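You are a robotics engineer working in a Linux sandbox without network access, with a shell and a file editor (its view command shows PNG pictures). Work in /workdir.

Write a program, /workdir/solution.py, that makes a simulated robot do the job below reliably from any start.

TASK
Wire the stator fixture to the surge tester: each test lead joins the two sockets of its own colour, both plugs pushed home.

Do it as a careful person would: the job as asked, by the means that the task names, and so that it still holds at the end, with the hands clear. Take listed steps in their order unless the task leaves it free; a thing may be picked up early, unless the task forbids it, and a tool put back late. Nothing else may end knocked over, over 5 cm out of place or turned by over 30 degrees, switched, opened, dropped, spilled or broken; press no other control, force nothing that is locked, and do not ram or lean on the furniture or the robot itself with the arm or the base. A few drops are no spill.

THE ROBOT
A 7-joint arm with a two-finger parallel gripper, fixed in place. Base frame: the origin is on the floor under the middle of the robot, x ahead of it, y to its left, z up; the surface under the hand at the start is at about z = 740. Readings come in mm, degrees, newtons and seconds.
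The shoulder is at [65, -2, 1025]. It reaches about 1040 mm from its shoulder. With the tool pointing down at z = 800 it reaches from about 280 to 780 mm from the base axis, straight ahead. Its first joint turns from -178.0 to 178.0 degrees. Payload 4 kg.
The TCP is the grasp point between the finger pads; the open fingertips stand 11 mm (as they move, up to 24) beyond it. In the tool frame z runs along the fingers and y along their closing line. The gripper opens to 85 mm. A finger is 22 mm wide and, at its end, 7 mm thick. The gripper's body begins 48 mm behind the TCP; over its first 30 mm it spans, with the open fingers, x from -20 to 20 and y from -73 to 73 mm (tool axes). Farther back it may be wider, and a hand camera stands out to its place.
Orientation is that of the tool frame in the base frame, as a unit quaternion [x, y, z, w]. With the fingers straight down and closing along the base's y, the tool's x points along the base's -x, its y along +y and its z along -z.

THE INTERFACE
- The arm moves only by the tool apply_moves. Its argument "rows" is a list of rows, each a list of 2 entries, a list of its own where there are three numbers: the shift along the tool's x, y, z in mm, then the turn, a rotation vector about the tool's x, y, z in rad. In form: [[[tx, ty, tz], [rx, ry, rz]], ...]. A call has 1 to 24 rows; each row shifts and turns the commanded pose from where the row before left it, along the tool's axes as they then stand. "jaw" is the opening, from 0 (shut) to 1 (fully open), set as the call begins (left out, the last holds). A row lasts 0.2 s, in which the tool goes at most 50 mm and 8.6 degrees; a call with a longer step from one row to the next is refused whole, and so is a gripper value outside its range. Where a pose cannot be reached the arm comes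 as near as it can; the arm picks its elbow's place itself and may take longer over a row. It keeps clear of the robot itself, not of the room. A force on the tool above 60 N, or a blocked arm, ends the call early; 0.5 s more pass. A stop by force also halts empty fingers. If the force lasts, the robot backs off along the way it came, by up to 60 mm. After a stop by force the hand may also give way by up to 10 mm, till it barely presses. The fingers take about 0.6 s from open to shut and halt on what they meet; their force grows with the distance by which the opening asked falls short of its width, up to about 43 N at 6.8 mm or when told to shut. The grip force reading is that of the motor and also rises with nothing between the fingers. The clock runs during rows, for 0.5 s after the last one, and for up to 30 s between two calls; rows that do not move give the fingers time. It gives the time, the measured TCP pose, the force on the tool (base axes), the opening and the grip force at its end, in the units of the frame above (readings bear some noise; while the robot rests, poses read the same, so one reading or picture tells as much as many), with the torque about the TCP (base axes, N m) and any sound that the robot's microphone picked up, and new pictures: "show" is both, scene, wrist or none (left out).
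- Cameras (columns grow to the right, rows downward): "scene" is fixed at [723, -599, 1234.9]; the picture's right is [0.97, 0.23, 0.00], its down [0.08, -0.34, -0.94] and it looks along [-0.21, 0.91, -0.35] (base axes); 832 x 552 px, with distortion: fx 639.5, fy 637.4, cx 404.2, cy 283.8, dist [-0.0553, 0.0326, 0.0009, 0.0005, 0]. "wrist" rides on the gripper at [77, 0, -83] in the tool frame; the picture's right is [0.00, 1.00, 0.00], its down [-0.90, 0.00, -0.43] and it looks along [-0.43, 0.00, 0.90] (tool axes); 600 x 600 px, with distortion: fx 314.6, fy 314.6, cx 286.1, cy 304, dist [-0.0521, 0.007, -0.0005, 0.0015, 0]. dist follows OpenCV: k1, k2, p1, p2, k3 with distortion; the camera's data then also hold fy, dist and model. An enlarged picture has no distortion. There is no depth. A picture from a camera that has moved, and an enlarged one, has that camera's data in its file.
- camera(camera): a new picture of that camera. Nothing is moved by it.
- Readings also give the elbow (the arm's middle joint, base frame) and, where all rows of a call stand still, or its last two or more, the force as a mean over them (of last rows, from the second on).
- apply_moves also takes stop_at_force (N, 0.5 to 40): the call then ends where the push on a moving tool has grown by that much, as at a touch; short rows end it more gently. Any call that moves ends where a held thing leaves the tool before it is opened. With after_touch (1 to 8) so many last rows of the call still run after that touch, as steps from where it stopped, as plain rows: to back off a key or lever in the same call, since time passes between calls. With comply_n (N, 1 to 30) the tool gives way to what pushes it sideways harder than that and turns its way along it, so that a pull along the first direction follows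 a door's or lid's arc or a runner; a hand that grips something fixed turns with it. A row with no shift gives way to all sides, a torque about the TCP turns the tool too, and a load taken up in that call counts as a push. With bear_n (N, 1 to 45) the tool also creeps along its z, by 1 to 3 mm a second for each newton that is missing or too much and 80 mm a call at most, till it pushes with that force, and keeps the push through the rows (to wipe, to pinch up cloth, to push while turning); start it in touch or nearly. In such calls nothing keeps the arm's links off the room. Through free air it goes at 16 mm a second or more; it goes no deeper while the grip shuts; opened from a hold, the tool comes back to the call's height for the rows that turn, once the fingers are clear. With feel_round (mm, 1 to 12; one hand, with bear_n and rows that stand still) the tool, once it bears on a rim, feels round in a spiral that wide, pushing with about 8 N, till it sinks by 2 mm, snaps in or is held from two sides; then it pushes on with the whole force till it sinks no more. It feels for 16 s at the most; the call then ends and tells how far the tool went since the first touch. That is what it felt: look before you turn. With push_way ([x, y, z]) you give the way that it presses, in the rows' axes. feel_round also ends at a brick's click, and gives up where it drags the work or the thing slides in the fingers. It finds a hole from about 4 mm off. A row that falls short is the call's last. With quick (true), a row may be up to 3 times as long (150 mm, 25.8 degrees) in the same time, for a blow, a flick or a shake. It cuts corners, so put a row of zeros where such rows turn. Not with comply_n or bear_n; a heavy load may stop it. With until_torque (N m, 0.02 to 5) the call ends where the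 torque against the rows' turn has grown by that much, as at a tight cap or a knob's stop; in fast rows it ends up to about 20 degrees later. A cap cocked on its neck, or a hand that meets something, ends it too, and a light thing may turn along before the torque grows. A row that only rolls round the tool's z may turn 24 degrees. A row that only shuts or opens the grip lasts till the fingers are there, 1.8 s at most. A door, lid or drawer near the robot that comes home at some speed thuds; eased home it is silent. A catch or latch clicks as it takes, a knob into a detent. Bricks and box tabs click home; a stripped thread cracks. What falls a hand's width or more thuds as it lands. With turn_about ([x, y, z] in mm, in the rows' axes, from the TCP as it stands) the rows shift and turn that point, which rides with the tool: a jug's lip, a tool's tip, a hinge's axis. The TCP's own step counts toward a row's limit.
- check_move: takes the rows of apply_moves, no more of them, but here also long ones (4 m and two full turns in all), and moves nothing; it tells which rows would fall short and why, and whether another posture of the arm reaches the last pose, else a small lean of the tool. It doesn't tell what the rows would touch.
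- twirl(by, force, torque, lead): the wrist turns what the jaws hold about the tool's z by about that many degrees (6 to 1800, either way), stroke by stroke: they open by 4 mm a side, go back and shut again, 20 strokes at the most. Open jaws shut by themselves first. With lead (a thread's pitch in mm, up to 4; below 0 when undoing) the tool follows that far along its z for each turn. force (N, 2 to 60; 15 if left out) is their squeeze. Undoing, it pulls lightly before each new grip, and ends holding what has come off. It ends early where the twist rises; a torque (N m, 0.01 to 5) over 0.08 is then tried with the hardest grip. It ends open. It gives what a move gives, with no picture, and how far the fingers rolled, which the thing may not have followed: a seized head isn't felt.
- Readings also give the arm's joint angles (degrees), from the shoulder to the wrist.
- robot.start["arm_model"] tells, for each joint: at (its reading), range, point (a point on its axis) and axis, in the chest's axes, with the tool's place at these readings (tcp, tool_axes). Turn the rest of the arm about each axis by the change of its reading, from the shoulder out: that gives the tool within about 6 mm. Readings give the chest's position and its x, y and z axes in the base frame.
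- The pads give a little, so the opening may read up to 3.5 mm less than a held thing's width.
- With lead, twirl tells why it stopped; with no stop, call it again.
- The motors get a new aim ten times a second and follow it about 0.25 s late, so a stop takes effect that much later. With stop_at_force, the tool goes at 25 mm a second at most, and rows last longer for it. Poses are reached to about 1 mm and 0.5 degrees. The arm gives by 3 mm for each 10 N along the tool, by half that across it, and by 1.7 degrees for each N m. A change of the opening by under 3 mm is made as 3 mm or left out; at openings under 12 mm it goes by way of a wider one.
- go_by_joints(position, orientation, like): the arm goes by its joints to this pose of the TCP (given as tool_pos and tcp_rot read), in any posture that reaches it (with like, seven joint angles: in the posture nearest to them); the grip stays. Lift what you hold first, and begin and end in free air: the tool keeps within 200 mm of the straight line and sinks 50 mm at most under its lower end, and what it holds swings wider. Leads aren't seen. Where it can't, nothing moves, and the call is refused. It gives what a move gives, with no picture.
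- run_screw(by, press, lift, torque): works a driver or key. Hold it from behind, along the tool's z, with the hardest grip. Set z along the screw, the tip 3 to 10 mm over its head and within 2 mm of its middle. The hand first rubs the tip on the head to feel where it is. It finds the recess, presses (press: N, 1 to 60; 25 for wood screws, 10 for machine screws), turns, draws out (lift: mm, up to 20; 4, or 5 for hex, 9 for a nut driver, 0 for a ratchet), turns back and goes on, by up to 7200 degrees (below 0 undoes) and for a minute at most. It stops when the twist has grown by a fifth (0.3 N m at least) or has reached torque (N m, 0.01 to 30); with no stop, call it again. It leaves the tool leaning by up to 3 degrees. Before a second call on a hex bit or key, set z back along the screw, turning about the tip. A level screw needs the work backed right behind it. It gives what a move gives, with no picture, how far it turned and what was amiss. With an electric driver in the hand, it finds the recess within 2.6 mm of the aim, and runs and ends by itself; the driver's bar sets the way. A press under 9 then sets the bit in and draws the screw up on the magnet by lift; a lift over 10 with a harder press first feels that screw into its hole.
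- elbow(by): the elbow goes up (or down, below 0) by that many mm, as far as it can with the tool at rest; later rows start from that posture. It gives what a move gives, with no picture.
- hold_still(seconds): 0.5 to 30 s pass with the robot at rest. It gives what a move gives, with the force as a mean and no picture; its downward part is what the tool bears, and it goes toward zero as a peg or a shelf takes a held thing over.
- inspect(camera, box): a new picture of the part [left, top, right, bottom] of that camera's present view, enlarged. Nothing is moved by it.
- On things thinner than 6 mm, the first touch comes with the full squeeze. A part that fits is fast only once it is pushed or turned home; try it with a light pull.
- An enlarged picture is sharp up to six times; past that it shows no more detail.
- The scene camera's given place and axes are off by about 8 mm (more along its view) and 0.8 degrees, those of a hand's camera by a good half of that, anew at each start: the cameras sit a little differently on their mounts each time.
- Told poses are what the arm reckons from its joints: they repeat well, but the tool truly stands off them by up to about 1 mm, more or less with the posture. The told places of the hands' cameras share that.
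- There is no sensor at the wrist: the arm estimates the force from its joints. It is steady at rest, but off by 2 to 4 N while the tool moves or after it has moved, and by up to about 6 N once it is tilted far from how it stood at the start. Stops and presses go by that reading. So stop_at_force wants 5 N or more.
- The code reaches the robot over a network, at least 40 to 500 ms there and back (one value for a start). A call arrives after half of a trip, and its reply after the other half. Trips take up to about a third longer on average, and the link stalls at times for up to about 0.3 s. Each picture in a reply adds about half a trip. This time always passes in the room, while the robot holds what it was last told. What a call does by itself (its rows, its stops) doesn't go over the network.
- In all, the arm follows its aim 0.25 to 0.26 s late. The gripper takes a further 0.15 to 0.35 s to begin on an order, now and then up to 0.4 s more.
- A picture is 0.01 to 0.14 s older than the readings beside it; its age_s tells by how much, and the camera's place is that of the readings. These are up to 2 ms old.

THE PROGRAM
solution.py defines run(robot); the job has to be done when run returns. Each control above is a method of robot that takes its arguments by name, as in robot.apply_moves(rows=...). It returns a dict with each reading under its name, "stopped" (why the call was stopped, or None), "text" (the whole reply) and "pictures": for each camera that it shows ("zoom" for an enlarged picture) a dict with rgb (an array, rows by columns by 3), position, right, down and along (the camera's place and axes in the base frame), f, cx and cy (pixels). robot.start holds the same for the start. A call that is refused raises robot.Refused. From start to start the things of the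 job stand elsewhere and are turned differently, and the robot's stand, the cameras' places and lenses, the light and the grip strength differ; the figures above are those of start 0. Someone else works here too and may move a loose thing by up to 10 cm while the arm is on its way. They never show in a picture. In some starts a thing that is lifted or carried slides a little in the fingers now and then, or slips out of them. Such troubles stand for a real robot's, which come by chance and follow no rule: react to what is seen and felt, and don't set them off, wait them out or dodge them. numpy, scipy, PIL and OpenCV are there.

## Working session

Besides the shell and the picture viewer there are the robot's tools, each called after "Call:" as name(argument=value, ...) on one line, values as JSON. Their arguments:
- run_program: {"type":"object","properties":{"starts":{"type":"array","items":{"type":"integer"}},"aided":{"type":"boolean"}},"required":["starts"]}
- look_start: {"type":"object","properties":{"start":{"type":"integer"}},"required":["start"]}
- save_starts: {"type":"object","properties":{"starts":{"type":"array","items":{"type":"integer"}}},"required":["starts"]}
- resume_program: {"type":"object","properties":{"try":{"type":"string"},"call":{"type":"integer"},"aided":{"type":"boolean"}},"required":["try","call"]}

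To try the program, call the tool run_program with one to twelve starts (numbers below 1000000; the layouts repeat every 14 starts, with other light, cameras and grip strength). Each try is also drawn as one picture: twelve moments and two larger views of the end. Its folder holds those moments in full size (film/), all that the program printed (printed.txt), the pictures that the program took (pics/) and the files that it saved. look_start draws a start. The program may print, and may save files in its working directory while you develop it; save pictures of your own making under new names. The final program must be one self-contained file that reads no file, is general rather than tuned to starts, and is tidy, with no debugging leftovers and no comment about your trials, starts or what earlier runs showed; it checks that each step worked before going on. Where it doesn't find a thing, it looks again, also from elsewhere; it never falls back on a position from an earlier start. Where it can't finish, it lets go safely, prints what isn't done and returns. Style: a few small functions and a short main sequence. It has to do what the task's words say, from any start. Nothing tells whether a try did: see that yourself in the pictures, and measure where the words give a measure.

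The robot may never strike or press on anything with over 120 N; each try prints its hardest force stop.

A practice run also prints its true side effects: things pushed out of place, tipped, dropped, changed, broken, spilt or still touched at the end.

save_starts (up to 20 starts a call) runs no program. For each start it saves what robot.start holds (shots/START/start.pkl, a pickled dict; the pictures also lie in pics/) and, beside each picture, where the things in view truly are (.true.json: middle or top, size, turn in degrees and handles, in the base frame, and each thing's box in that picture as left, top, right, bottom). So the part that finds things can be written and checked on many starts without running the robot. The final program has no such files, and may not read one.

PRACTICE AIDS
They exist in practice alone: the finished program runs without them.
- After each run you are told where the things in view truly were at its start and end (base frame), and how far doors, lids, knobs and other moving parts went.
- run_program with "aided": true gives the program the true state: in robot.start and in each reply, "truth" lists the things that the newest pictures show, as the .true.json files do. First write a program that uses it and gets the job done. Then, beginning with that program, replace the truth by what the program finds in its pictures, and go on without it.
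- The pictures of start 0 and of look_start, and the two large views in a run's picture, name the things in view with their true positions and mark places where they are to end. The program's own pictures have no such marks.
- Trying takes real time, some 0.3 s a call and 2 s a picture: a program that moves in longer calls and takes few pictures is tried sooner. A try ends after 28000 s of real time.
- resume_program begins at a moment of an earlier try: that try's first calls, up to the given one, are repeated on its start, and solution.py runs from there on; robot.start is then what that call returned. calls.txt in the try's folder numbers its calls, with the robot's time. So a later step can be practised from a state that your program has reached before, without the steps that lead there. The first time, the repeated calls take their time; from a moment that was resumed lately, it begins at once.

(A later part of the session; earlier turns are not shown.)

Call:
resume_program(try="043_start280013", call=299)

```text
start 280013: the program ran to its end; ended at 516 s after 0 calls; force stops 0; side effects: none; picture: runs/045_start280013/film.png
truly, at the start (base frame, mm): blue test lead middle [122.0, 511.0, 743.0]; blue test plug middle [193.0, 606.0, 746.0], turned -52.0 degrees; blue test plug middle [230.0, 558.0, 746.0], turned -52.0 degrees; green test lead middle [176.0, 385.0, 743.0]; green test plug middle [239.0, 485.0, 746.0], turned -47.0 degrees; green test plug middle [280.0, 441.0, 746.0], turned -47.0 degrees; red test lead middle [235.0, 251.0, 743.0]; red test plug middle [304.0, 352.0, 746.0], turned -48.0 degrees; red test plug middle [340.0, 298.0, 746.0], turned -49.0 degrees; black test lead middle [367.0, 223.0, 743.0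]; black test plug middle [428.0, 326.0, 746.0], turned -40.0 degrees; black test plug middle [467.0, 284.0, 746.0], turned -46.0 degrees; yellow test lead middle [624.0, 172.0, 743.0]; yellow test plug middle [730.0, 224.0, 746.0], turned -78.0 degrees; yellow test plug middle [742.0, 165.0, 746.0], turned -78.0 degrees
truly, at the end (base frame, mm): blue test lead middle [121.0, 512.0, 743.0]; blue test plug middle [193.0, 606.0, 747.0], turned -52.0 degrees; blue test plug middle [227.0, 563.0, 747.0], turned -53.0 degrees; green test lead middle [295.0, 360.0, 767.0]; green test plug middle [424.0, 417.0, 788.0], turned -45.0 degrees; green test plug middle [226.0, 477.0, 747.0], turned -157.0 degrees; red test lead middle [385.0, 378.0, 772.0]; red test plug middle [321.0, 518.0, 788.0], turned -44.0 degrees; red test plug middle [557.0, 366.0, 788.0], turned -48.0 degrees; black test lead middle [460.0, 302.0, 765.0]; black test plug middle [398.0, 441.0, 788.0], turned -44.0 degrees; black test plug middle [629.0, 286.0, 788.0], turned -48.0 degrees; yellow test lead middle [624.0, 172.0, 743.0]; yellow test plug middle [730.0, 224.0, 746.0], turned -78.0 degrees; yellow test plug middle [742.0, 165.0, 746.0], turned -78.0 degrees; stator fixture middle [671.0, 421.0, 781.0], turned -48.0 degrees
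{'tool_pos': [565.5, 279.5, 873.7], 'finger_gap': 0.0, 'stopped': None, 'heard': None}
```

Call:
resume_program(try="043_start280013", call=364)

```text
start 280013: the program ran to its end; ended at 634 s after 0 calls; force stops 0; side effects: none; picture: runs/046_start280013/film.png
truly, at the start (base frame, mm): blue test lead middle [122.0, 511.0, 743.0]; blue test plug middle [193.0, 606.0, 746.0], turned -52.0 degrees; blue test plug middle [230.0, 558.0, 746.0], turned -52.0 degrees; green test lead middle [176.0, 385.0, 743.0]; green test plug middle [239.0, 485.0, 746.0], turned -47.0 degrees; green test plug middle [280.0, 441.0, 746.0], turned -47.0 degrees; red test lead middle [235.0, 251.0, 743.0]; red test plug middle [304.0, 352.0, 746.0], turned -48.0 degrees; red test plug middle [340.0, 298.0, 746.0], turned -49.0 degrees; black test lead middle [367.0, 223.0, 743.0]; black test plug middle [428.0, 326.0, 746.0], turned -40.0 degrees; black test plug middle [467.0, 284.0, 746.0], turned -46.0 degrees; yellow test lead middle [624.0, 172.0, 743.0]; yellow test plug middle [730.0, 224.0, 746.0], turned -78.0 degrees; yellow test plug middle [742.0, 165.0, 746.0], turned -78.0 degrees
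truly, at the end (base frame, mm): blue test lead middle [121.0, 512.0, 743.0]; blue test plug middle [193.0, 606.0, 747.0], turned -52.0 degrees; blue test plug middle [226.0, 564.0, 747.0], turned -50.0 degrees; green test lead middle [313.0, 341.0, 766.0]; green test plug middle [424.0, 417.0, 788.0], turned -45.0 degrees; green test plug middle [237.0, 442.0, 746.0], turned 33.0 degrees; red test lead middle [385.0, 378.0, 772.0]; red test plug middle [321.0, 518.0, 788.0], turned -44.0 degrees; red test plug middle [557.0, 366.0, 788.0], turned -48.0 degrees; black test lead middle [460.0, 302.0, 765.0]; black test plug middle [398.0, 441.0, 788.0], turned -44.0 degrees; black test plug middle [629.0, 286.0, 788.0], turned -48.0 degrees; yellow test lead middle [624.0, 172.0, 743.0]; yellow test plug middle [730.0, 224.0, 746.0], turned -78.0 degrees; yellow test plug middle [742.0, 165.0, 746.0], turned -78.0 degrees; surge tester middle [423.0, 518.0, 815.0], turned -45.0 degrees
{'tool_pos': [329.0, 437.7, 882.5], 'finger_gap': 0.0, 'stopped': None, 'heard': None}
```

```bash
cd /workdir && cp dev/solution_043_final.py solution.py && cmp solution.py runs/043_start280013/solution.py && python -m py_compile solution.py && echo restored && wc -l solution.py
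```

```text
restored
1053 solution.py
```

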